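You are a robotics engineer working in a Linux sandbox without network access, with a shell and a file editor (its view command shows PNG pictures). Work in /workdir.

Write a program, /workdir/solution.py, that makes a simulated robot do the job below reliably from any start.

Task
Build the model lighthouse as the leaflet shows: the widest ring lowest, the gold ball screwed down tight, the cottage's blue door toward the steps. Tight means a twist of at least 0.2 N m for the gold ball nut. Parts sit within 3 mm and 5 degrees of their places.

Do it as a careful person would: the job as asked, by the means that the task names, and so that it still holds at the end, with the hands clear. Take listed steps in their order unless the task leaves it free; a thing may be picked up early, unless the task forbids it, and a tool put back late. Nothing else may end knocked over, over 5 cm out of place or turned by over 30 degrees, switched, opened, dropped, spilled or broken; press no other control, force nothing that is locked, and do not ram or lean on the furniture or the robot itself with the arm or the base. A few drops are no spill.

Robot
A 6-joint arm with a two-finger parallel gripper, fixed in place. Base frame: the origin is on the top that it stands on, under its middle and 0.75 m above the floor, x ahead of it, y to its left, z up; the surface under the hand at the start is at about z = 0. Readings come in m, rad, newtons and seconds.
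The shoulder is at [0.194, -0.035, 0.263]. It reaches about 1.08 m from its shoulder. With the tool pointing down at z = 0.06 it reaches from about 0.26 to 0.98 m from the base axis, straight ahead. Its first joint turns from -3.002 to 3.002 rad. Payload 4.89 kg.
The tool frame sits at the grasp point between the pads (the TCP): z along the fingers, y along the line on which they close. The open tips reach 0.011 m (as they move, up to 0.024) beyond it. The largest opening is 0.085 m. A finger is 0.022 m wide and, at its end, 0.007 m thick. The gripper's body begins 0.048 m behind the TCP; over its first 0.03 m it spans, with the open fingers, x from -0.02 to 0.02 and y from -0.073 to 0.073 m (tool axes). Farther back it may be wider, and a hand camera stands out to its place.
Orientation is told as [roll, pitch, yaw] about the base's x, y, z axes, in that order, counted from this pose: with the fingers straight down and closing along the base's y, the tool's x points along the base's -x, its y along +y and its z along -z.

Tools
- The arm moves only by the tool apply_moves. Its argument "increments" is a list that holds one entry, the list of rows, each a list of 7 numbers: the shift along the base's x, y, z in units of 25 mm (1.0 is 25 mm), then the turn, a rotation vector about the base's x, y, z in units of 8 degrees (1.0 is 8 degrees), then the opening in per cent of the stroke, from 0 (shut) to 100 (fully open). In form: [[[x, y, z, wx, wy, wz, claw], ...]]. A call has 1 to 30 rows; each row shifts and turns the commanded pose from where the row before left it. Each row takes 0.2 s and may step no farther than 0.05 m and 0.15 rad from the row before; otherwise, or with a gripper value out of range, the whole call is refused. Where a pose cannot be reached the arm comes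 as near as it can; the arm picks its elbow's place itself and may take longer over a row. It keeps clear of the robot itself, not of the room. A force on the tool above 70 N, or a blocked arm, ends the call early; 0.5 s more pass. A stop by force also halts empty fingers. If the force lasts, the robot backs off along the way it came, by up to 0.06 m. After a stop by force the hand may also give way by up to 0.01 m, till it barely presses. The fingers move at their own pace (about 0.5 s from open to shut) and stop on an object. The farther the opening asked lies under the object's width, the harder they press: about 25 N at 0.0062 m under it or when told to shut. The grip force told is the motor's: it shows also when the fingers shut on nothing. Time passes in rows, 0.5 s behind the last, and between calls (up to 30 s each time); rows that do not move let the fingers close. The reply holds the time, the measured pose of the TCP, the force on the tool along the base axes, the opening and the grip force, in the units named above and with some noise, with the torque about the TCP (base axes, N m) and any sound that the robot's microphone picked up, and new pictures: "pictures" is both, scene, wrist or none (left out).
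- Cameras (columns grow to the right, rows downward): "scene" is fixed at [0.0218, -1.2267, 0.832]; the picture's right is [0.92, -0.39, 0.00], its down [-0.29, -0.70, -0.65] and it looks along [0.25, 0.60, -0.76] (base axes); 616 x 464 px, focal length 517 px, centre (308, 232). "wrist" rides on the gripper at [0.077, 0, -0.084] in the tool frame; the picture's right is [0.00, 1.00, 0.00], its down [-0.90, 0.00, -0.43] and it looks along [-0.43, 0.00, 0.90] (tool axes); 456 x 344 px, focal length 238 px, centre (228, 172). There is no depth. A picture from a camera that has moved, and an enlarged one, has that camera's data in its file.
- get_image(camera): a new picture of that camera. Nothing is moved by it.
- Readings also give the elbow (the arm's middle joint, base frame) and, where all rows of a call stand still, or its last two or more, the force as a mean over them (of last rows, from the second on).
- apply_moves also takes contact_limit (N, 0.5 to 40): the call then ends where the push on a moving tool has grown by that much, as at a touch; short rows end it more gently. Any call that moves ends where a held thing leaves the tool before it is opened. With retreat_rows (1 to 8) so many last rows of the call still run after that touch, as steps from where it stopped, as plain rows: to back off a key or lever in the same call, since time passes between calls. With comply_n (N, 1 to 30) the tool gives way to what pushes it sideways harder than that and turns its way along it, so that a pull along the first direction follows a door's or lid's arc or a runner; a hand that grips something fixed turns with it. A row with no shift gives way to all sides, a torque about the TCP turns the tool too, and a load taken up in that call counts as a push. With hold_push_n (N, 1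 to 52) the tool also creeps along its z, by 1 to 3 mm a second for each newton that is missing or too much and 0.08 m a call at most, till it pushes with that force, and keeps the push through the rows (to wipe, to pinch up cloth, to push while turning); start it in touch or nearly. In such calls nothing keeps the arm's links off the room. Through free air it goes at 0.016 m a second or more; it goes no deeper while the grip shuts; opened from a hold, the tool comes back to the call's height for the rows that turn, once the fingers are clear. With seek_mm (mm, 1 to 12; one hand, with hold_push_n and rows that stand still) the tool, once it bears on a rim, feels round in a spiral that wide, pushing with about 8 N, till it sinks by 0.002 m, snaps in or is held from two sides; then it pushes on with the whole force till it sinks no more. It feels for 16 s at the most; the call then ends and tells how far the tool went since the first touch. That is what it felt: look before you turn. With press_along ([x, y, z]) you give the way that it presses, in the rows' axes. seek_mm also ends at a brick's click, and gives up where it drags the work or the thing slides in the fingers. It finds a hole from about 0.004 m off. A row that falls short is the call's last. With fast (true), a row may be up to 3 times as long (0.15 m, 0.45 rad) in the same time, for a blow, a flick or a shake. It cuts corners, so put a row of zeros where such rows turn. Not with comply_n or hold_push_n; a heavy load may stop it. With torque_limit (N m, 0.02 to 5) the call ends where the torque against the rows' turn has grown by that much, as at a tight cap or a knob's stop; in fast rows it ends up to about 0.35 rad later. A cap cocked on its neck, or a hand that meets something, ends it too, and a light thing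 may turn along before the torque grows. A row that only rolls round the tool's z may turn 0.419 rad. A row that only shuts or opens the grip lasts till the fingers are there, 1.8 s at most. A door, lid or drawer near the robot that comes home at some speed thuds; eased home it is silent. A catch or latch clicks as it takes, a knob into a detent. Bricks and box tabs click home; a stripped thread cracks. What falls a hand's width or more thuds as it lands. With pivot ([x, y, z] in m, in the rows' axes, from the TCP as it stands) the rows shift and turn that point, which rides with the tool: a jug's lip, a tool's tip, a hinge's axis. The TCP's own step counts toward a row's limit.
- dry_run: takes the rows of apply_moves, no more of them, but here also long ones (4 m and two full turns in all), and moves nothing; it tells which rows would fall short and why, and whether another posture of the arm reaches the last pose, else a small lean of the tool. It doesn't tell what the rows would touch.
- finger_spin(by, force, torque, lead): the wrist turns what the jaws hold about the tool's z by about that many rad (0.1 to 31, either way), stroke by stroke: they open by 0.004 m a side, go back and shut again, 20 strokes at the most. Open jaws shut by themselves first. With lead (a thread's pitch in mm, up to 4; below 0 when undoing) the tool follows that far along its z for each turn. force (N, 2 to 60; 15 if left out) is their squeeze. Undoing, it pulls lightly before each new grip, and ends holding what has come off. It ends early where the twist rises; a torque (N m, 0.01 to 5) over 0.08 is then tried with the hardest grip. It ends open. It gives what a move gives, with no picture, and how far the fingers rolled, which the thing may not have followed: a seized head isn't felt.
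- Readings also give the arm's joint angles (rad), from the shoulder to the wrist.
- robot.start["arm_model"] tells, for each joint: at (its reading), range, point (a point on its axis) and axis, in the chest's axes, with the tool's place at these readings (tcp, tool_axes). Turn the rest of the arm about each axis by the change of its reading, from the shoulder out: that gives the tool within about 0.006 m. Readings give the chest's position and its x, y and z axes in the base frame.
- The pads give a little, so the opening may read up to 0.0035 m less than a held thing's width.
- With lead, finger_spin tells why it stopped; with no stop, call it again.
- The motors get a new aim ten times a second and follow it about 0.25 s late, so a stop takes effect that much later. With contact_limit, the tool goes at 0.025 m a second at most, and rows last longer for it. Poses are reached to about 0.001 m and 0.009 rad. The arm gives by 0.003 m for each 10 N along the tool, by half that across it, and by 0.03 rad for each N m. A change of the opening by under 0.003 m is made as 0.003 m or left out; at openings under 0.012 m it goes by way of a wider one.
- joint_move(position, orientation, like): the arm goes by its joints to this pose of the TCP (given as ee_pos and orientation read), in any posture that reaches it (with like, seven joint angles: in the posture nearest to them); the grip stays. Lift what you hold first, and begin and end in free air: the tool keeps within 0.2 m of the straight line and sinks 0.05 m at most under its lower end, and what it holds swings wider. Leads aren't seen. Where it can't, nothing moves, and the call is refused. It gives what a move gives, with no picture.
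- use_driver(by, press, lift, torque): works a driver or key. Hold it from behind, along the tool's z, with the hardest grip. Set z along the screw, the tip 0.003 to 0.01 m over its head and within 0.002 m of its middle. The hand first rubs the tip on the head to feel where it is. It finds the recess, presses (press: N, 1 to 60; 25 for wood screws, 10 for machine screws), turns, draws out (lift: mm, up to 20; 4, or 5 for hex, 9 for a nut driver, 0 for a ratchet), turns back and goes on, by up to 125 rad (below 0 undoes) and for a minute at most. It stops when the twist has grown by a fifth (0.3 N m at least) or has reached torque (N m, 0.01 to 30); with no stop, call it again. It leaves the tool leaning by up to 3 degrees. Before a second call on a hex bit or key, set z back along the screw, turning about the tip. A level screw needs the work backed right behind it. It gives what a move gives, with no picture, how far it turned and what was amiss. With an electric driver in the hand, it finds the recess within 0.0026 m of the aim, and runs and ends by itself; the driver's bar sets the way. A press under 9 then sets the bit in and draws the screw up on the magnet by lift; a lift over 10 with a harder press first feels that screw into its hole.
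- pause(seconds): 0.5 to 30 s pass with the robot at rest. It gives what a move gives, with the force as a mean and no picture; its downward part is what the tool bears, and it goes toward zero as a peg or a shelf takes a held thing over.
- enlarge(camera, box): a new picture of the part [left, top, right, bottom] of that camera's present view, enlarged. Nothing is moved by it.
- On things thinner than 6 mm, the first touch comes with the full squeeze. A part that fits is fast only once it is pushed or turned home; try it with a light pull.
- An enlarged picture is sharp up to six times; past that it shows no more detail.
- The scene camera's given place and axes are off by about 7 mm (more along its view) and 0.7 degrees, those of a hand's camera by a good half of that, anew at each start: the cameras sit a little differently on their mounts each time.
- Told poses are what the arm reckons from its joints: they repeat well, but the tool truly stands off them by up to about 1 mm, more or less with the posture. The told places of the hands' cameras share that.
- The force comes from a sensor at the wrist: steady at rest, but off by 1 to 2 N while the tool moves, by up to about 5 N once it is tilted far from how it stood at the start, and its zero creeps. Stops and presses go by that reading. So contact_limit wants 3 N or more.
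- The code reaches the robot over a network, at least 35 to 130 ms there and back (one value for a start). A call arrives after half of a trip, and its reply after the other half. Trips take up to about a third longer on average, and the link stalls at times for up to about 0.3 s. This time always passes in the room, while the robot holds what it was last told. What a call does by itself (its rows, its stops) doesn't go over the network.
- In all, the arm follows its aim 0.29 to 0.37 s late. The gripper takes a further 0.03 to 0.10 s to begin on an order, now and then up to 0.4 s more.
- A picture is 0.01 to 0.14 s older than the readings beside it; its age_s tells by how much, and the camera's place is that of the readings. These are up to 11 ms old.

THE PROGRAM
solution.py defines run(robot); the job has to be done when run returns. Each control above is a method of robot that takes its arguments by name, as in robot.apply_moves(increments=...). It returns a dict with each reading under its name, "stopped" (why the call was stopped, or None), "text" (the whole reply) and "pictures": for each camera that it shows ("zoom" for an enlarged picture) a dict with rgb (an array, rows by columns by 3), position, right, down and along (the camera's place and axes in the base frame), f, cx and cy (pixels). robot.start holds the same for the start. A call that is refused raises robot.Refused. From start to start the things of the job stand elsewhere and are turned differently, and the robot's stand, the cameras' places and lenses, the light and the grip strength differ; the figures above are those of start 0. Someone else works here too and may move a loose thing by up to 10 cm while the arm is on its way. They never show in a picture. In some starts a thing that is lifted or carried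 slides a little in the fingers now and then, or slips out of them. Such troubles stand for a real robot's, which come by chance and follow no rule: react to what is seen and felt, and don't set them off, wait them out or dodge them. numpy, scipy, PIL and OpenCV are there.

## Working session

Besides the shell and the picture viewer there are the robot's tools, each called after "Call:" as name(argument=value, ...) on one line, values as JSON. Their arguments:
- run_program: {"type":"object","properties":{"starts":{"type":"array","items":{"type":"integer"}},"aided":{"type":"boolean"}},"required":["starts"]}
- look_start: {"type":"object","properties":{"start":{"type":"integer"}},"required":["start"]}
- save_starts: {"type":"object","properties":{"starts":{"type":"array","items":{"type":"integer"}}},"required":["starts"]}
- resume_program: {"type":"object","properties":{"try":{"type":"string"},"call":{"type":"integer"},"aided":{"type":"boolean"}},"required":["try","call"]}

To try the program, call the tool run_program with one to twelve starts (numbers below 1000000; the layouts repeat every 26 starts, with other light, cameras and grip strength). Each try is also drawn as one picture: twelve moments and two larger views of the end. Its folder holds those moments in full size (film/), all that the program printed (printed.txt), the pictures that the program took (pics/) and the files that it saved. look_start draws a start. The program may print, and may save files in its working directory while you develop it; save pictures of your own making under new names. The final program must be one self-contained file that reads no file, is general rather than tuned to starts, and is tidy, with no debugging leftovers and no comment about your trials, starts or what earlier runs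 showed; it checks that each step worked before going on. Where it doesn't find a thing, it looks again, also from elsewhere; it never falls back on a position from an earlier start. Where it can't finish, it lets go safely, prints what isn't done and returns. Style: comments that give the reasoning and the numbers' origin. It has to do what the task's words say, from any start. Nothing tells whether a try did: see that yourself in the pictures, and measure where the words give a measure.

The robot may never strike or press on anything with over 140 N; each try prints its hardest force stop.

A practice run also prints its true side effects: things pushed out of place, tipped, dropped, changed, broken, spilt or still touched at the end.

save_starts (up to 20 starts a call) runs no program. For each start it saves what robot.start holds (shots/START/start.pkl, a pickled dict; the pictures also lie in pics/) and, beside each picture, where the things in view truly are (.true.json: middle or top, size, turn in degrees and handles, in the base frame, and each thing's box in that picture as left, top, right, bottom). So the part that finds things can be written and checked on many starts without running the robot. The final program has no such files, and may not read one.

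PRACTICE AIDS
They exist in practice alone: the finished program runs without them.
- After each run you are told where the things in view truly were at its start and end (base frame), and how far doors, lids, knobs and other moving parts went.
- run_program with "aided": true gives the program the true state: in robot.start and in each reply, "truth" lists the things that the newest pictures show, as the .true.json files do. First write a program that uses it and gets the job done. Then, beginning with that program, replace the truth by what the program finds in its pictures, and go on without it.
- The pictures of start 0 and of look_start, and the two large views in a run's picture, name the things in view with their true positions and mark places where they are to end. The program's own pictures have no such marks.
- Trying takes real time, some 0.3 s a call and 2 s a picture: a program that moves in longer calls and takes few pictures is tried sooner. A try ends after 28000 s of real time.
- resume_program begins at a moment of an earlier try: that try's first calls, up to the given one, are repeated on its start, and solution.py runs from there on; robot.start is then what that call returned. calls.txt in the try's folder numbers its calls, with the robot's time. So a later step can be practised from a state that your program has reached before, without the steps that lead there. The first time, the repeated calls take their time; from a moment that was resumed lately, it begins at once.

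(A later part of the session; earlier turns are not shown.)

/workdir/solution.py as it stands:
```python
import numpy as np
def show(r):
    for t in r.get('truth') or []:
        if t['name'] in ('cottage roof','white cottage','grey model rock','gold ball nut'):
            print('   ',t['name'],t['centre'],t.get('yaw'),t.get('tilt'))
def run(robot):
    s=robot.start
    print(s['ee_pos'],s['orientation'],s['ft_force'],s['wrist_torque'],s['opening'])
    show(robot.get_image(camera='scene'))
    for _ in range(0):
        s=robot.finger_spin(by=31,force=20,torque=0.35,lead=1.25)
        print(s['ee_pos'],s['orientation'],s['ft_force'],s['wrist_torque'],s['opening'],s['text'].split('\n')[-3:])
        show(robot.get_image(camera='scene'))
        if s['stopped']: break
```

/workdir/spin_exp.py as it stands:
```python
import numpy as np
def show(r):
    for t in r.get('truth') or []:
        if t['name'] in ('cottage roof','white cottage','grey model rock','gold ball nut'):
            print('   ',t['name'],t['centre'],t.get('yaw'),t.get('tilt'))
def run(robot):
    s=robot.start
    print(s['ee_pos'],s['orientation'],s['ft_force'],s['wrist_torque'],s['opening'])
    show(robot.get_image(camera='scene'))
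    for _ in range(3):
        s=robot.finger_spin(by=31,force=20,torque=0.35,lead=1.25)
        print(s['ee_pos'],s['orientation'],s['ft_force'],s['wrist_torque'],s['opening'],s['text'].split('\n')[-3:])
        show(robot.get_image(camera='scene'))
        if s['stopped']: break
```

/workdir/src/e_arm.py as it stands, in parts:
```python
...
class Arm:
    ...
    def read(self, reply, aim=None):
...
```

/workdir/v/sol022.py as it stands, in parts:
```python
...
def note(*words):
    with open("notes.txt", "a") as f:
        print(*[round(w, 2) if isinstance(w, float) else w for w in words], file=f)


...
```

```bash
cd /workdir && cp spin_exp.py solution.py && python3 - <<'EOF'
s=open('/workdir/solution.py').read()
s=s.replace("    show(robot.get_image(camera='scene'))\n    for","    for",1)
open('/workdir/solution.py','w').write(s)
EOF
cat solution.py | tail -8
```

```text
def run(robot):
    s=robot.start
    print(s['ee_pos'],s['orientation'],s['ft_force'],s['wrist_torque'],s['opening'])
    for _ in range(3):
        s=robot.finger_spin(by=31,force=20,torque=0.35,lead=1.25)
        print(s['ee_pos'],s['orientation'],s['ft_force'],s['wrist_torque'],s['opening'],s['text'].split('\n')[-3:])
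        show(robot.get_image(camera='scene'))
        if s['stopped']: break
```

Call:
resume_program(try="031_start1003", call=438, aided=true)

```text
start 1003: the program ran to its end; ended at 1065 s after 2 calls; force stops 0; side effects: none; picture: runs/034_start1003/film.png
truly, at the start (base frame, m): grey model rock middle [0.244, -0.642, 0.112], turned -39.0 degrees; widest white tower ring middle [0.401, -0.228, 0.021], turned 133.0 degrees; wide red tower ring middle [0.168, -0.382, 0.021], turned -133.0 degrees; middle white tower ring middle [0.392, -0.414, 0.019], turned -146.0 degrees; narrow red tower ring middle [0.291, -0.276, 0.021], turned -88.0 degrees; narrowest white tower ring middle [0.206, -0.278, 0.021], turned -88.0 degrees; gallery middle [0.294, -0.364, 0.016], turned -88.0 degrees; yellow lens middle [0.321, -0.906, 0.02], turned 155.0 degrees; lantern glass middle [0.228, -0.902, 0.024], turned -10.0 degrees; round red roof middle [0.287, -0.837, 0.019], turned -90.0 degrees; white cottage middle [0.388, -0.818, 0.023], turned 90.0 degrees; cottage roof middle [0.377, -0.924, 0.025], turned 0.0 degrees; gold ball nut middle [0.171, -0.886, 0.02], turned -160.0 degrees; lighthouse ring board middle [0.293, -0.32, 0.004], turned -88.0 degrees; mosquito heater switch middle [0.51, -0.56, 0.025], turned to -7.0 degrees (shut -7.0, open 7.0); mosquito mat heater middle [0.558, -0.57, 0.028], turned -90.0 degrees
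truly, at the end (base frame, m): grey model rock middle [0.243, -0.641, 0.112], turned -39.0 degrees; widest white tower ring middle [0.219, -0.601, 0.037], turned 38.0 degrees; wide red tower ring middle [0.219, -0.6, 0.063], turned -98.0 degrees; middle white tower ring middle [0.218, -0.601, 0.089], turned -159.0 degrees; narrow red tower ring middle [0.219, -0.601, 0.115], turned -107.0 degrees; gallery middle [0.219, -0.601, 0.162], turned -100.0 degrees; lantern glass middle [0.219, -0.601, 0.175], turned 0.0 degrees; round red roof middle [0.219, -0.601, 0.201], turned -84.0 degrees; white cottage middle [0.292, -0.659, 0.039], turned -38.0 degrees; cottage roof middle [0.405, -0.572, 0.014], turned -74.0 degrees; gold ball nut middle [0.219, -0.6, 0.223], turned -163.0 degrees; mosquito heater switch middle [0.51, -0.56, 0.025], turned to -7.0 degrees (shut -7.0, open 7.0); lighthouse ring board middle [0.293, -0.32, 0.004], turned -88.0 degrees; lighthouse parts board middle [0.292, -0.882, 0.004], turned -90.0 degrees; mosquito mat heater middle [0.558, -0.57, 0.028], turned -90.0 degrees; lighthouse leaflet middle [0.57, -0.835, 0.133], turned -90.0 degrees
truly, parts that move: mosquito heater switch turns from -7 (shut) to 7 (open) degrees: -7 at the start, -7 to -7 on the way, -7 at the end
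[0.2192, -0.6004, 0.2418] [0.004, 0.01, 2.04] [0.7, -0.1, 0.5] [0.0, 0.12, -0.01] 0.0376
[0.2189, -0.6006, 0.2406] [0.002, -0.011, -1.67] [0.3, 0.2, 0.4] [-0.04, 0.06, -0.02] 0.038 ['fingers rolled: 3.508', 'strokes: 4', 'stopped: the twist at the wrist rose to the torque asked for']
    grey model rock [0.243, -0.641, 0.112] -39.0 0
    white cottage [0.292, -0.659, 0.039] -38.0 0
    cottage roof [0.405, -0.572, 0.014] -74.0 129
    gold ball nut [0.219, -0.6, 0.223] -163.0 0
```

```bash
cd /workdir && cat > exp_head.py <<'EOF'
import numpy as np, cv2
def tr(r,n):
    return [(t['centre'],t.get('yaw'),t.get('tilt')) for t in r.get('truth') or [] if t['name']==n]
class Watch:
    def __init__(s,robot):
        s.r=robot; r=robot.get_image(camera='scene')
        s.b={t['name']:t['box'] for t in r['truth'] if 'box' in t}
        p=r['pictures']['scene']; c=np.array(tr(r,'cottage roof')[0][0]); d=c-p['position']
        s.px=np.array([d@p['right'],d@p['down']])/(d@p['along'])*p['f']+[p['cx'],p['cy']]
        s.dist=d@p['along']; s.last=None; s.see()
    def see(s):
        x,y=s.px.astype(int); r=s.r.enlarge(camera='scene',box=[int(x-70),int(y-30),int(x+33),int(y+47)]); p=r['pictures']['zoom']
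        g=cv2.GaussianBlur(np.asarray(p['rgb'],np.float32).mean(2),(0,0),1.5); k=g.shape[1]/103
        out=''
        if s.last is not None:
            for name,(a,b,c,d) in (('roof',(56,16,84,42)),('rock',(50,52,100,75))):
                A,B=[im[int(b*k):int(d*k),int(a*k):int(c*k)].copy() for im in (s.last,g)]
                try: w=cv2.findTransformECC(A,B,np.eye(2,3,dtype=np.float32),cv2.MOTION_TRANSLATION)[1][:,2]/p['f']*s.dist*1e3
                except Exception: w=np.array([99,99])
                out+=' %s %s'%(name,np.round(w.astype(float),2).tolist())
        s.last=g; s.truth=r
        return out
def line(s): return '%s F%s T%s o%.1f g%s t%.0f %s'%(np.round(np.array(s['ee_pos'])*1e3,1).tolist(),s['ft_force'],s['wrist_torque'],s['opening']*1e3,s['grip_force'],s['time'],'yaw %.1f'%np.degrees(s['orientation'][2]))
EOF
cat exp_head.py > solution.py; cat >> solution.py <<'EOF'
def run(robot):
    w=Watch(robot); print(w.see())
    s=robot.finger_spin(by=31,force=20,torque=0.08,lead=1.25)
    print(line(s),s['text'].split('\n')[-3:],w.see())
    s=robot.apply_moves(increments=[[[0,0,0,0,0,0,0]]*2]); print(line(s),w.see())
    t0=s['wrist_torque'][2]
    for k in range(30):
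        s=robot.apply_moves(increments=[[[0,0,0,0,0,-0.2,0]]*3]); print(line(s),w.see(),s['stopped'])
        if abs(s['wrist_torque'][2]-t0)>0.36: break
    s=robot.apply_moves(increments=[[[0,0,0,0,0,0,45]]*2]); print(line(s),w.see(),tr(robot.get_image(camera='scene'),'gold ball nut'))
EOF
```

```text
(no output)
```

Call:
resume_program(try="031_start1003", call=438, aided=true)

```text
start 1003: the program ran to its end; ended at 1072 s after 16 calls; force stops 0; side effects: none; picture: runs/035_start1003/film.png
truly, at the start (base frame, m): grey model rock middle [0.244, -0.642, 0.112], turned -39.0 degrees; widest white tower ring middle [0.401, -0.228, 0.021], turned 133.0 degrees; wide red tower ring middle [0.168, -0.382, 0.021], turned -133.0 degrees; middle white tower ring middle [0.392, -0.414, 0.019], turned -146.0 degrees; narrow red tower ring middle [0.291, -0.276, 0.021], turned -88.0 degrees; narrowest white tower ring middle [0.206, -0.278, 0.021], turned -88.0 degrees; gallery middle [0.294, -0.364, 0.016], turned -88.0 degrees; yellow lens middle [0.321, -0.906, 0.02], turned 155.0 degrees; lantern glass middle [0.228, -0.902, 0.024], turned -10.0 degrees; round red roof middle [0.287, -0.837, 0.019], turned -90.0 degrees; white cottage middle [0.388, -0.818, 0.023], turned 90.0 degrees; cottage roof middle [0.377, -0.924, 0.025], turned 0.0 degrees; gold ball nut middle [0.171, -0.886, 0.02], turned -160.0 degrees; lighthouse ring board middle [0.293, -0.32, 0.004], turned -88.0 degrees; mosquito heater switch middle [0.51, -0.56, 0.025], turned to -7.0 degrees (shut -7.0, open 7.0); mosquito mat heater middle [0.558, -0.57, 0.028], turned -90.0 degrees
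truly, at the end (base frame, m): grey model rock middle [0.243, -0.641, 0.112], turned -39.0 degrees; widest white tower ring middle [0.219, -0.6, 0.037], turned 38.0 degrees; wide red tower ring middle [0.219, -0.6, 0.063], turned -98.0 degrees; middle white tower ring middle [0.218, -0.6, 0.089], turned -159.0 degrees; narrow red tower ring middle [0.218, -0.6, 0.115], turned -107.0 degrees; gallery middle [0.219, -0.601, 0.162], turned -100.0 degrees; lantern glass middle [0.219, -0.6, 0.175], turned -1.0 degrees; round red roof middle [0.219, -0.6, 0.201], turned -85.0 degrees; white cottage middle [0.292, -0.659, 0.039], turned -39.0 degrees; cottage roof middle [0.401, -0.577, 0.014], turned -93.0 degrees; gold ball nut middle [0.219, -0.6, 0.223], turned -157.0 degrees; mosquito heater switch middle [0.51, -0.56, 0.025], turned to -7.0 degrees (shut -7.0, open 7.0); lighthouse ring board middle [0.293, -0.32, 0.004], turned -88.0 degrees; lighthouse parts board middle [0.292, -0.882, 0.004], turned -90.0 degrees; mosquito mat heater middle [0.558, -0.57, 0.028], turned -90.0 degrees; lighthouse leaflet middle [0.57, -0.835, 0.133], turned -90.0 degrees
truly, parts that move: mosquito heater switch turns from -7 (shut) to 7 (open) degrees: -7 at the start, -7 to -7 on the way, -7 at the end
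 roof [-0.0, -0.0] rock [0.0, 0.0]
[218.9, -599.9, 241.1] F[0.8, 0.0, 0.1] T[-0.01, 0.13, 0.0] o37.6 g0.1 t1065 yaw -77.4 ['fingers rolled: 3.159', 'strokes: 4', 'stopped: the twist at the wrist rose to the torque asked for']  roof [99.0, 99.0] rock [-0.57, -0.08]
[218.8, -599.8, 241.3] F[0.5, 1.1, 1.1] T[0.02, -0.08, -0.01] o25.2 g40.2 t1066 yaw -77.4  roof [-0.13, -0.02] rock [-0.12, -0.02]
[218.9, -599.9, 241.3] F[0.4, 0.1, 0.4] T[-0.04, 0.1, 0.29] o25.6 g39.8 t1067 yaw -81.8  roof [-0.0, 0.0] rock [-0.0, 0.0] None
[218.9, -599.9, 241.2] F[0.7, 0.2, 0.5] T[-0.06, 0.2, 0.34] o25.6 g40.0 t1069 yaw -86.6  roof [0.0, -0.0] rock [0.0, 0.01] None
[218.9, -600.0, 241.2] F[0.2, 0.3, 0.4] T[-0.07, 0.15, 0.43] o25.6 g39.9 t1070 yaw -91.2  roof [0.01, -0.01] rock [-0.0, 0.0] None
[218.9, -599.9, 241.2] F[0.3, 0.5, 0.1] T[-0.1, 0.06, 0.0] o38.0 g0.0 t1072 yaw -91.8  roof [-0.0, 0.01] rock [0.0, 0.0] [([0.219, -0.6, 0.223], -157.0, 0)]
```

```bash
cd /workdir && cat exp_head.py > solution.py; cat >> solution.py <<'EOF'
def run(robot):
    w=Watch(robot)
    s=robot.apply_moves(increments=[[[0,0,0,0,0,0,0]]*2]); print(line(s),w.see())
    for k in range(20):
        s=robot.apply_moves(increments=[[[0,0,-1.25*8/360/25,0,0,-1,0]]*4],torque_limit=0.3); print(line(s),w.see(),s['stopped'])
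        if s['stopped']: break
    s=robot.apply_moves(increments=[[[0,0,0,0,0,0,45]]*2]); print('open',line(s),w.see())
    for speed in (1,2,2.9,2.9):
        s=robot.apply_moves(increments=[[[0,0,0,0,0,0,0]]*2]); print('shut',line(s),w.see())
        s=robot.apply_moves(increments=[[[0,0,1.25*8/360/25,0,0,1,0]]*20]); print('undo',line(s),w.see(),s['stopped'])
        s=robot.apply_moves(increments=[[[0,0,-1.25*8/360/25*speed,0,0,-speed,0]]*int(28/speed)],torque_limit=0.3); print('do',speed,line(s),w.see(),s['stopped'])
        s=robot.apply_moves(increments=[[[0,0,0,0,0,0,45]]*2]); print('open',line(s),w.see())
    s=robot.apply_moves(increments=[[[0,0,0,0,0,0,0]]*2])
    s=robot.apply_moves(increments=[[[0,0,1.25*8/360/25,0,0,1,0]]*28]); print('undo',line(s),w.see(),s['stopped'])
    s=robot.apply_moves(increments=[[[0,0,0,0,0,0,45]]*2]); print('open',line(s),w.see())
    for k in range(6):
        s=robot.finger_spin(by=1,force=20,torque=0.08,lead=1.25)
        print(line(s),s['text'].split('\n')[-3:],w.see())
        if s['stopped']: break
EOF
```

```text
(no output)
```

Call:
resume_program(try="031_start1003", call=438, aided=true)

```text
start 1003: the program ran to its end; ended at 1176 s after 95 calls; force stops 0; side effects: none; picture: runs/036_start1003/film.png
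truly, at the start (base frame, m): grey model rock middle [0.244, -0.642, 0.112], turned -39.0 degrees; widest white tower ring middle [0.401, -0.228, 0.021], turned 133.0 degrees; wide red tower ring middle [0.168, -0.382, 0.021], turned -133.0 degrees; middle white tower ring middle [0.392, -0.414, 0.019], turned -146.0 degrees; narrow red tower ring middle [0.291, -0.276, 0.021], turned -88.0 degrees; narrowest white tower ring middle [0.206, -0.278, 0.021], turned -88.0 degrees; gallery middle [0.294, -0.364, 0.016], turned -88.0 degrees; yellow lens middle [0.321, -0.906, 0.02], turned 155.0 degrees; lantern glass middle [0.228, -0.902, 0.024], turned -10.0 degrees; round red roof middle [0.287, -0.837, 0.019], turned -90.0 degrees; white cottage middle [0.388, -0.818, 0.023], turned 90.0 degrees; cottage roof middle [0.377, -0.924, 0.025], turned 0.0 degrees; gold ball nut middle [0.171, -0.886, 0.02], turned -160.0 degrees; lighthouse ring board middle [0.293, -0.32, 0.004], turned -88.0 degrees; mosquito heater switch middle [0.51, -0.56, 0.025], turned to -7.0 degrees (shut -7.0, open 7.0); mosquito mat heater middle [0.558, -0.57, 0.028], turned -90.0 degrees
truly, at the end (base frame, m): grey model rock middle [0.222, -0.632, 0.112], turned -21.0 degrees; widest white tower ring middle [0.187, -0.601, 0.037], turned 56.0 degrees; wide red tower ring middle [0.187, -0.601, 0.063], turned -80.0 degrees; middle white tower ring middle [0.187, -0.601, 0.089], turned -141.0 degrees; narrow red tower ring middle [0.187, -0.601, 0.115], turned -89.0 degrees; gallery middle [0.187, -0.601, 0.162], turned -82.0 degrees; lantern glass middle [0.187, -0.601, 0.175], turned 18.0 degrees; round red roof middle [0.187, -0.6, 0.201], turned -67.0 degrees; white cottage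 middle [0.275, -0.635, 0.039], turned -21.0 degrees; cottage roof middle [0.274, -0.635, 0.065], turned -21.0 degrees; gold ball nut middle [0.187, -0.6, 0.223], turned -97.0 degrees; lighthouse ring board middle [0.293, -0.32, 0.004], turned -88.0 degrees; lighthouse parts board middle [0.292, -0.882, 0.004], turned -90.0 degrees; mosquito heater switch middle [0.51, -0.56, 0.025], turned to -7.0 degrees (shut -7.0, open 7.0); mosquito mat heater middle [0.558, -0.57, 0.028], turned -90.0 degrees
truly, parts that move: mosquito heater switch turns from -7 (shut) to 7 (open) degrees: -7 at the start, -7 to -7 on the way, -7 at the end
41] None
do 2.9 [194.9, -600.1, 243.0] F[-7.2, 4.5, 6.8] T[0.1, 0.34, 0.04] o25.2 g39.9 t1089 yaw 93.8  roof [0.57, -0.77] rock [-0.53, -0.33] None
open [194.9, -600.0, 243.0] F[0.7, -0.5, 0.7] T[0.07, 0.12, -0.01] o38.8 g0.1 t1091 yaw 93.8  roof [-0.01, 0.01] rock [0.01, -0.0]
shut [194.9, -600.0, 243.2] F[0.5, 0.3, 1.3] T[0.05, 0.14, -0.01] o25.2 g40.0 t1092 yaw 93.8  roof [-0.1, -0.02] rock [-0.15, -0.0]
undo [195.4, -598.8, 245.4] F[-6.4, 12.6, 13.3] T[0.22, 0.1, -0.07] o25.2 g40.1 t1097 yaw -106.4  roof [-1.09, 1.09] rock [0.63, 0.39] None
do 2.9 [193.1, -600.6, 243.1] F[-7.1, 4.3, 9.1] T[-0.05, 0.47, 0.03] o25.2 g40.4 t1099 yaw 93.7  roof [0.15, -0.58] rock [-0.78, -0.15] None
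open [193.0, -600.6, 243.1] F[1.2, 0.4, 0.6] T[-0.06, 0.2, -0.02] o38.8 g0.1 t1101 yaw 93.7  roof [0.01, -0.02] rock [0.01, -0.01]
undo [190.7, -600.2, 245.7] F[-15.2, 6.5, 14.9] T[0.16, 0.29, -0.07] o25.2 g39.5 t1109 yaw -42.9  roof [-0.91, 1.34] rock [1.94, 0.04] None
open [189.1, -599.4, 244.7] F[0.7, -0.1, -0.1] T[0.01, 0.13, -0.01] o38.0 g0.1 t1111 yaw -43.1  roof [-0.09, 0.09] rock [-0.38, 0.29]
[190.2, -599.2, 244.5] F[0.4, 0.2, -0.2] T[-0.05, 0.07, -0.01] o38.0 g0.1 t1119 yaw -99.6 ['chest axes: [[1.0, 0.0, 0.0], [0.0, 1.0, 0.0], [0.0, 0.0, 1.0]]', 'fingers rolled: 0.995', 'strokes: 1']  roof [-0.19, 0.05] rock [-0.2, 0.06]
[191.8, -600.3, 244.4] F[0.9, 0.3, 0.3] T[-0.06, 0.15, -0.04] o38.0 g0.1 t1126 yaw -157.1 ['chest axes: [[1.0, 0.0, 0.0], [0.0, 1.0, 0.0], [0.0, 0.0, 1.0]]', 'fingers rolled: 0.995', 'strokes: 1']  roof [-0.1, 0.02] rock [-0.16, 0.05]
[191.4, -602.0, 245.0] F[1.0, 0.0, -0.3] T[-0.03, 0.15, -0.01] o38.0 g0.0 t1134 yaw 145.6 ['chest axes: [[1.0, 0.0, 0.0], [0.0, 1.0, 0.0], [0.0, 0.0, 1.0]]', 'fingers rolled: 0.995', 'strokes: 1']  roof [-0.07, 0.11] rock [-0.16, 0.14]
[191.3, -601.6, 244.7] F[0.6, 0.2, 0.4] T[-0.04, 0.1, -0.01] o38.0 g0.0 t1148 yaw 148.9 ['chest axes: [[1.0, 0.0, 0.0], [0.0, 1.0, 0.0], [0.0, 0.0, 1.0]]', 'fingers rolled: 0.995', 'strokes: 2']  roof [-0.37, 0.24] rock [-0.23, 0.18]
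[191.7, -600.5, 244.5] F[0.9, 0.6, -0.2] T[-0.1, 0.12, 0.02] o39.6 g0.0 t1163 yaw 153.0 ['chest axes: [[1.0, 0.0, 0.0], [0.0, 1.0, 0.0], [0.0, 0.0, 1.0]]', 'fingers rolled: 0.995', 'strokes: 2']  roof [-0.2, 0.15] rock [-0.25, 0.17]
[191.5, -600.3, 244.1] F[0.2, 0.4, 0.3] T[-0.08, 0.06, 0.0] o38.0 g0.1 t1176 yaw 157.0 ['chest axes: [[1.0, 0.0, 0.0], [0.0, 1.0, 0.0], [0.0, 0.0, 1.0]]', 'fingers rolled: 0.995', 'strokes: 2']  roof [-0.9, 0.8] rock [-1.2, 0.95]
```

```bash
cd /workdir && python3 final.py >/dev/null; cut -c1-170 runs/036_start1003/printed.txt | head -32
```

```text
[219.1, -600.4, 241.9] F[0.6, 0.4, 1.0] T[-0.03, 0.16, 0.01] o25.6 g40.1 t1033 yaw 116.9  roof [-0.07, -0.01] rock [-0.06, -0.01]
[219.2, -600.4, 241.8] F[3.2, 1.9, 0.7] T[-0.03, 0.13, 0.03] o25.6 g39.6 t1035 yaw 96.9  roof [0.04, 0.03] rock [-0.0, -0.01] None
[219.1, -600.4, 241.8] F[3.1, 1.8, 0.7] T[-0.02, 0.12, 0.03] o25.6 g39.4 t1036 yaw 96.9  roof [-0.01, 0.02] rock [0.0, 0.0] None
[218.7, -600.4, 241.9] F[5.6, 0.6, 0.7] T[-0.02, 0.09, 0.02] o25.6 g39.6 t1037 yaw 96.7  roof [-0.28, -0.11] rock [-0.15, -0.27] None
[218.3, -600.2, 242.2] F[5.4, 1.0, 0.8] T[-0.02, 0.14, 0.04] o25.6 g40.1 t1038 yaw 96.6  roof [-0.47, -0.29] rock [-0.26, -0.5] None
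[215.9, -599.6, 242.0] F[1.9, 4.5, 1.5] T[0.11, 0.3, 0.02] o25.6 g39.6 t1039 yaw 96.4  roof [-2.32, -0.34] rock [-0.97, -1.08] None
[215.2, -600.1, 242.1] F[4.4, 2.6, 1.0] T[0.0, 0.38, 0.03] o25.6 g39.7 t1040 yaw 96.2  roof [-0.03, 0.1] rock [-0.02, -0.02] None
[214.6, -600.3, 242.3] F[4.4, 2.5, 1.3] T[0.07, 0.28, 0.01] o25.6 g40.1 t1040 yaw 96.2  roof [-0.04, 0.07] rock [-0.07, -0.08] None
[214.1, -600.7, 242.4] F[4.6, 2.4, 1.5] T[0.08, 0.26, 0.02] o25.6 g39.9 t1042 yaw 96.2  roof [-0.06, 0.05] rock [-0.07, -0.13] None
[212.6, -600.0, 242.4] F[4.7, 2.1, 1.1] T[0.12, 0.22, 0.01] o25.6 g40.0 t1043 yaw 95.6  roof [-1.54, -0.9] rock [-0.73, -1.31] None
[211.9, -600.6, 242.7] F[5.1, 2.8, 3.3] T[0.2, 0.09, 0.02] o25.6 g39.9 t1044 yaw 95.6  roof [-0.06, 0.1] rock [-0.09, -0.08] None
[210.3, -600.4, 243.1] F[4.5, 2.7, 2.3] T[-0.04, 0.28, 0.03] o25.6 g40.1 t1044 yaw 95.4  roof [-0.67, -0.37] rock [-0.64, -1.13] None
[209.8, -600.3, 243.2] F[4.7, 2.8, 2.5] T[0.08, 0.25, 0.03] o25.6 g39.8 t1046 yaw 95.3  roof [-0.47, -0.1] rock [-0.12, -0.2] None
[208.7, -600.0, 242.9] F[5.4, 2.7, 2.6] T[0.07, 0.25, 0.01] o25.6 g39.8 t1046 yaw 95.3  roof [-1.26, -0.73] rock [-0.8, -1.39] None
[208.0, -600.0, 243.3] F[5.5, 3.1, 2.8] T[0.07, 0.25, 0.02] o25.6 g40.0 t1048 yaw 95.3  roof [-0.11, 0.06] rock [-0.14, -0.16] None
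[207.3, -600.4, 243.5] F[4.7, 3.5, 2.8] T[-0.04, 0.24, 0.02] o25.6 g39.5 t1048 yaw 95.1  roof [-0.24, 0.1] rock [-0.28, -0.39] None
[205.4, -599.8, 243.4] F[3.5, 5.1, 3.3] T[-0.01, 0.47, 0.02] o25.6 g39.9 t1050 yaw 94.9  roof [-1.97, 0.62] rock [-1.61, -2.15] None
[204.5, -599.4, 243.4] F[3.4, 4.8, 3.4] T[0.03, 0.46, -0.01] o25.6 g39.1 t1050 yaw 94.9  roof [-1.06, -0.23] rock [-0.57, -0.73] None
[203.9, -599.6, 243.4] F[3.1, 4.8, 3.9] T[0.1, 0.49, 0.02] o25.6 g40.0 t1052 yaw 94.3  roof [0.08, 0.19] rock [-0.07, -0.07] None
[202.9, -599.3, 243.2] F[3.0, 4.9, 3.5] T[0.06, 0.4, 0.02] o25.6 g39.9 t1052 yaw 94.3  roof [-1.1, -0.26] rock [-0.55, -0.69] None
[202.4, -599.5, 243.4] F[2.7, 5.5, 4.0] T[0.04, 0.34, 0.01] o25.6 g39.4 t1053 yaw 94.3  roof [-0.17, 0.01] rock [-0.17, -0.21] None
open [203.3, -598.6, 243.2] F[0.9, 0.1, 0.5] T[-0.05, 0.14, -0.01] o38.8 g0.0 t1056 yaw 94.0  roof [-1.1, -0.36] rock [-0.51, -0.65]
shut [204.3, -598.1, 243.4] F[3.5, 1.2, 1.3] T[0.02, 0.13, 0.0] o25.6 g39.9 t1057 yaw 94.0  roof [-0.32, -0.24] rock [-0.39, -0.14]
undo [198.4, -599.4, 245.7] F[-6.3, 9.3, 8.8] T[0.13, 0.22, -0.07] o25.2 g39.9 t1062 yaw -106.2  roof [-5.52, 1.48] rock [-0.67, -0.18] None
do 1 [197.4, -600.1, 243.6] F[-7.1, 6.1, 5.8] T[0.0, 0.45, 0.02] o25.2 g40.0 t1067 yaw 94.3  roof [0.66, -1.11] rock [-1.07, -0.51] None
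open [197.0, -599.6, 243.2] F[0.8, 0.5, 0.8] T[-0.09, 0.14, -0.02] o38.8 g0.0 t1070 yaw 94.3  roof [-0.16, -0.0] rock [-0.05, -0.01]
shut [197.1, -599.6, 243.5] F[0.6, 1.0, 1.0] T[-0.08, 0.14, -0.02] o25.2 g39.7 t1071 yaw 94.3  roof [-0.11, -0.04] rock [-0.12, 0.01]
undo [198.3, -599.0, 246.1] F[-5.2, 12.0, 11.8] T[0.16, 0.2, -0.09] o25.2 g39.8 t1076 yaw -105.9  roof [-0.97, 0.92] rock [0.48, 0.35] None
do 2 [196.2, -599.5, 243.2] F[-7.7, 7.9, 8.0] T[0.05, 0.41, 0.06] o25.2 g40.1 t1079 yaw 94.3  roof [0.21, -0.87] rock [-1.13, -0.4] None
open [196.0, -599.2, 243.0] F[0.9, 0.1, 0.6] T[-0.01, 0.15, 0.0] o38.8 g0.0 t1080 yaw 94.3  roof [-0.06, -0.0] rock [-0.02, -0.0]
shut [196.0, -599.1, 243.2] F[1.2, 0.8, 1.2] T[-0.04, 0.22, 0.01] o25.2 g39.2 t1082 yaw 94.3  roof [-0.11, -0.03] rock [-0.11, -0.01]
undo [197.1, -598.7, 246.1] F[-5.5, 13.5, 14.0] T[0.27, 0.27, -0.09] o25.2 g39.6 t1087 yaw -106.2  roof [-1.06, 1.04] rock [0.56, 0.41] None
```

```bash
cd /workdir && cat exp_head.py > solution.py; cat >> solution.py <<'EOF'
def run(robot):
    w=Watch(robot); print(robot.start['joint angles'] if 'joint angles' in robot.start else list(robot.start))
    for by in (2.6,0.3,0.3,0.3,3):
        s=robot.finger_spin(by=by,force=20,torque=0.08,lead=1.25)
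        o=w.see(); print(line(s),s['text'].split('\n')[-2:],o)
        if s['stopped'] or '99.0' in o: break
EOF
```

```text
(no output)
```

Call:
resume_program(try="031_start1003", call=438, aided=true)

```text
start 1003: the program ran to its end; ended at 1079 s after 8 calls; force stops 0; side effects: none; picture: runs/037_start1003/film.png
truly, at the start (base frame, m): grey model rock middle [0.244, -0.642, 0.112], turned -39.0 degrees; widest white tower ring middle [0.401, -0.228, 0.021], turned 133.0 degrees; wide red tower ring middle [0.168, -0.382, 0.021], turned -133.0 degrees; middle white tower ring middle [0.392, -0.414, 0.019], turned -146.0 degrees; narrow red tower ring middle [0.291, -0.276, 0.021], turned -88.0 degrees; narrowest white tower ring middle [0.206, -0.278, 0.021], turned -88.0 degrees; gallery middle [0.294, -0.364, 0.016], turned -88.0 degrees; yellow lens middle [0.321, -0.906, 0.02], turned 155.0 degrees; lantern glass middle [0.228, -0.902, 0.024], turned -10.0 degrees; round red roof middle [0.287, -0.837, 0.019], turned -90.0 degrees; white cottage middle [0.388, -0.818, 0.023], turned 90.0 degrees; cottage roof middle [0.377, -0.924, 0.025], turned 0.0 degrees; gold ball nut middle [0.171, -0.886, 0.02], turned -160.0 degrees; lighthouse ring board middle [0.293, -0.32, 0.004], turned -88.0 degrees; mosquito heater switch middle [0.51, -0.56, 0.025], turned to -7.0 degrees (shut -7.0, open 7.0); mosquito mat heater middle [0.558, -0.57, 0.028], turned -90.0 degrees
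truly, at the end (base frame, m): grey model rock middle [0.243, -0.641, 0.112], turned -39.0 degrees; widest white tower ring middle [0.219, -0.601, 0.037], turned 38.0 degrees; wide red tower ring middle [0.219, -0.6, 0.063], turned -98.0 degrees; middle white tower ring middle [0.218, -0.6, 0.089], turned -159.0 degrees; narrow red tower ring middle [0.218, -0.6, 0.115], turned -107.0 degrees; gallery middle [0.219, -0.601, 0.162], turned -100.0 degrees; lantern glass middle [0.219, -0.6, 0.175], turned 0.0 degrees; round red roof middle [0.219, -0.6, 0.201], turned -84.0 degrees; white cottage middle [0.292, -0.659, 0.039], turned -39.0 degrees; cottage roof middle [0.291, -0.659, 0.065], turned -39.0 degrees; gold ball nut middle [0.219, -0.6, 0.223], turned -135.0 degrees; mosquito heater switch middle [0.51, -0.56, 0.025], turned to -7.0 degrees (shut -7.0, open 7.0); lighthouse ring board middle [0.293, -0.32, 0.004], turned -88.0 degrees; lighthouse parts board middle [0.292, -0.882, 0.004], turned -90.0 degrees; mosquito mat heater middle [0.558, -0.57, 0.028], turned -90.0 degrees; lighthouse leaflet middle [0.57, -0.835, 0.133], turned -90.0 degrees
truly, parts that move: mosquito heater switch turns from -7 (shut) to 7 (open) degrees: -7 at the start, -7 to -7 on the way, -7 at the end
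[-1.531, 0.37, 0.0, 1.667, 2.047, 1.569, 2.714]
[218.9, -600.0, 241.1] F[0.8, 0.0, 0.2] T[0.0, 0.14, -0.03] o37.6 g0.1 t1055 yaw 148.2 ['fingers rolled: 2.601', 'strokes: 3']  roof [-0.32, -0.01] rock [-0.3, -0.05]
[218.9, -600.0, 241.2] F[0.8, 0.2, 0.6] T[-0.03, 0.14, -0.02] o37.6 g0.0 t1060 yaw 131.0 ['fingers rolled: 0.297', 'strokes: 1']  roof [-0.09, -0.01] rock [-0.11, 0.01]
[219.0, -599.8, 241.2] F[0.6, 0.5, 0.3] T[-0.06, 0.12, -0.02] o37.6 g0.0 t1079 yaw 169.4 ['strokes: 2', 'stopped: the twist at the wrist rose to the torque asked for']  roof [-0.26, -0.0] rock [-0.26, 0.03]
```

```bash
cd /workdir; python3 final.py > /dev/null
```

```text
(no output)
```

```bash
cd /workdir; python3 final.py; diff final_v1.py solution.py | grep -c '^[<>]'; cp solution.py final_v2.py; python3 -c "import solution"; grep -c "note(" solution.py
```

```text
unused in edges {'eye'}
unused in skin {'step'}
unused attrs set()
unused globals [] []
2392 lines; long: []
43
0
```

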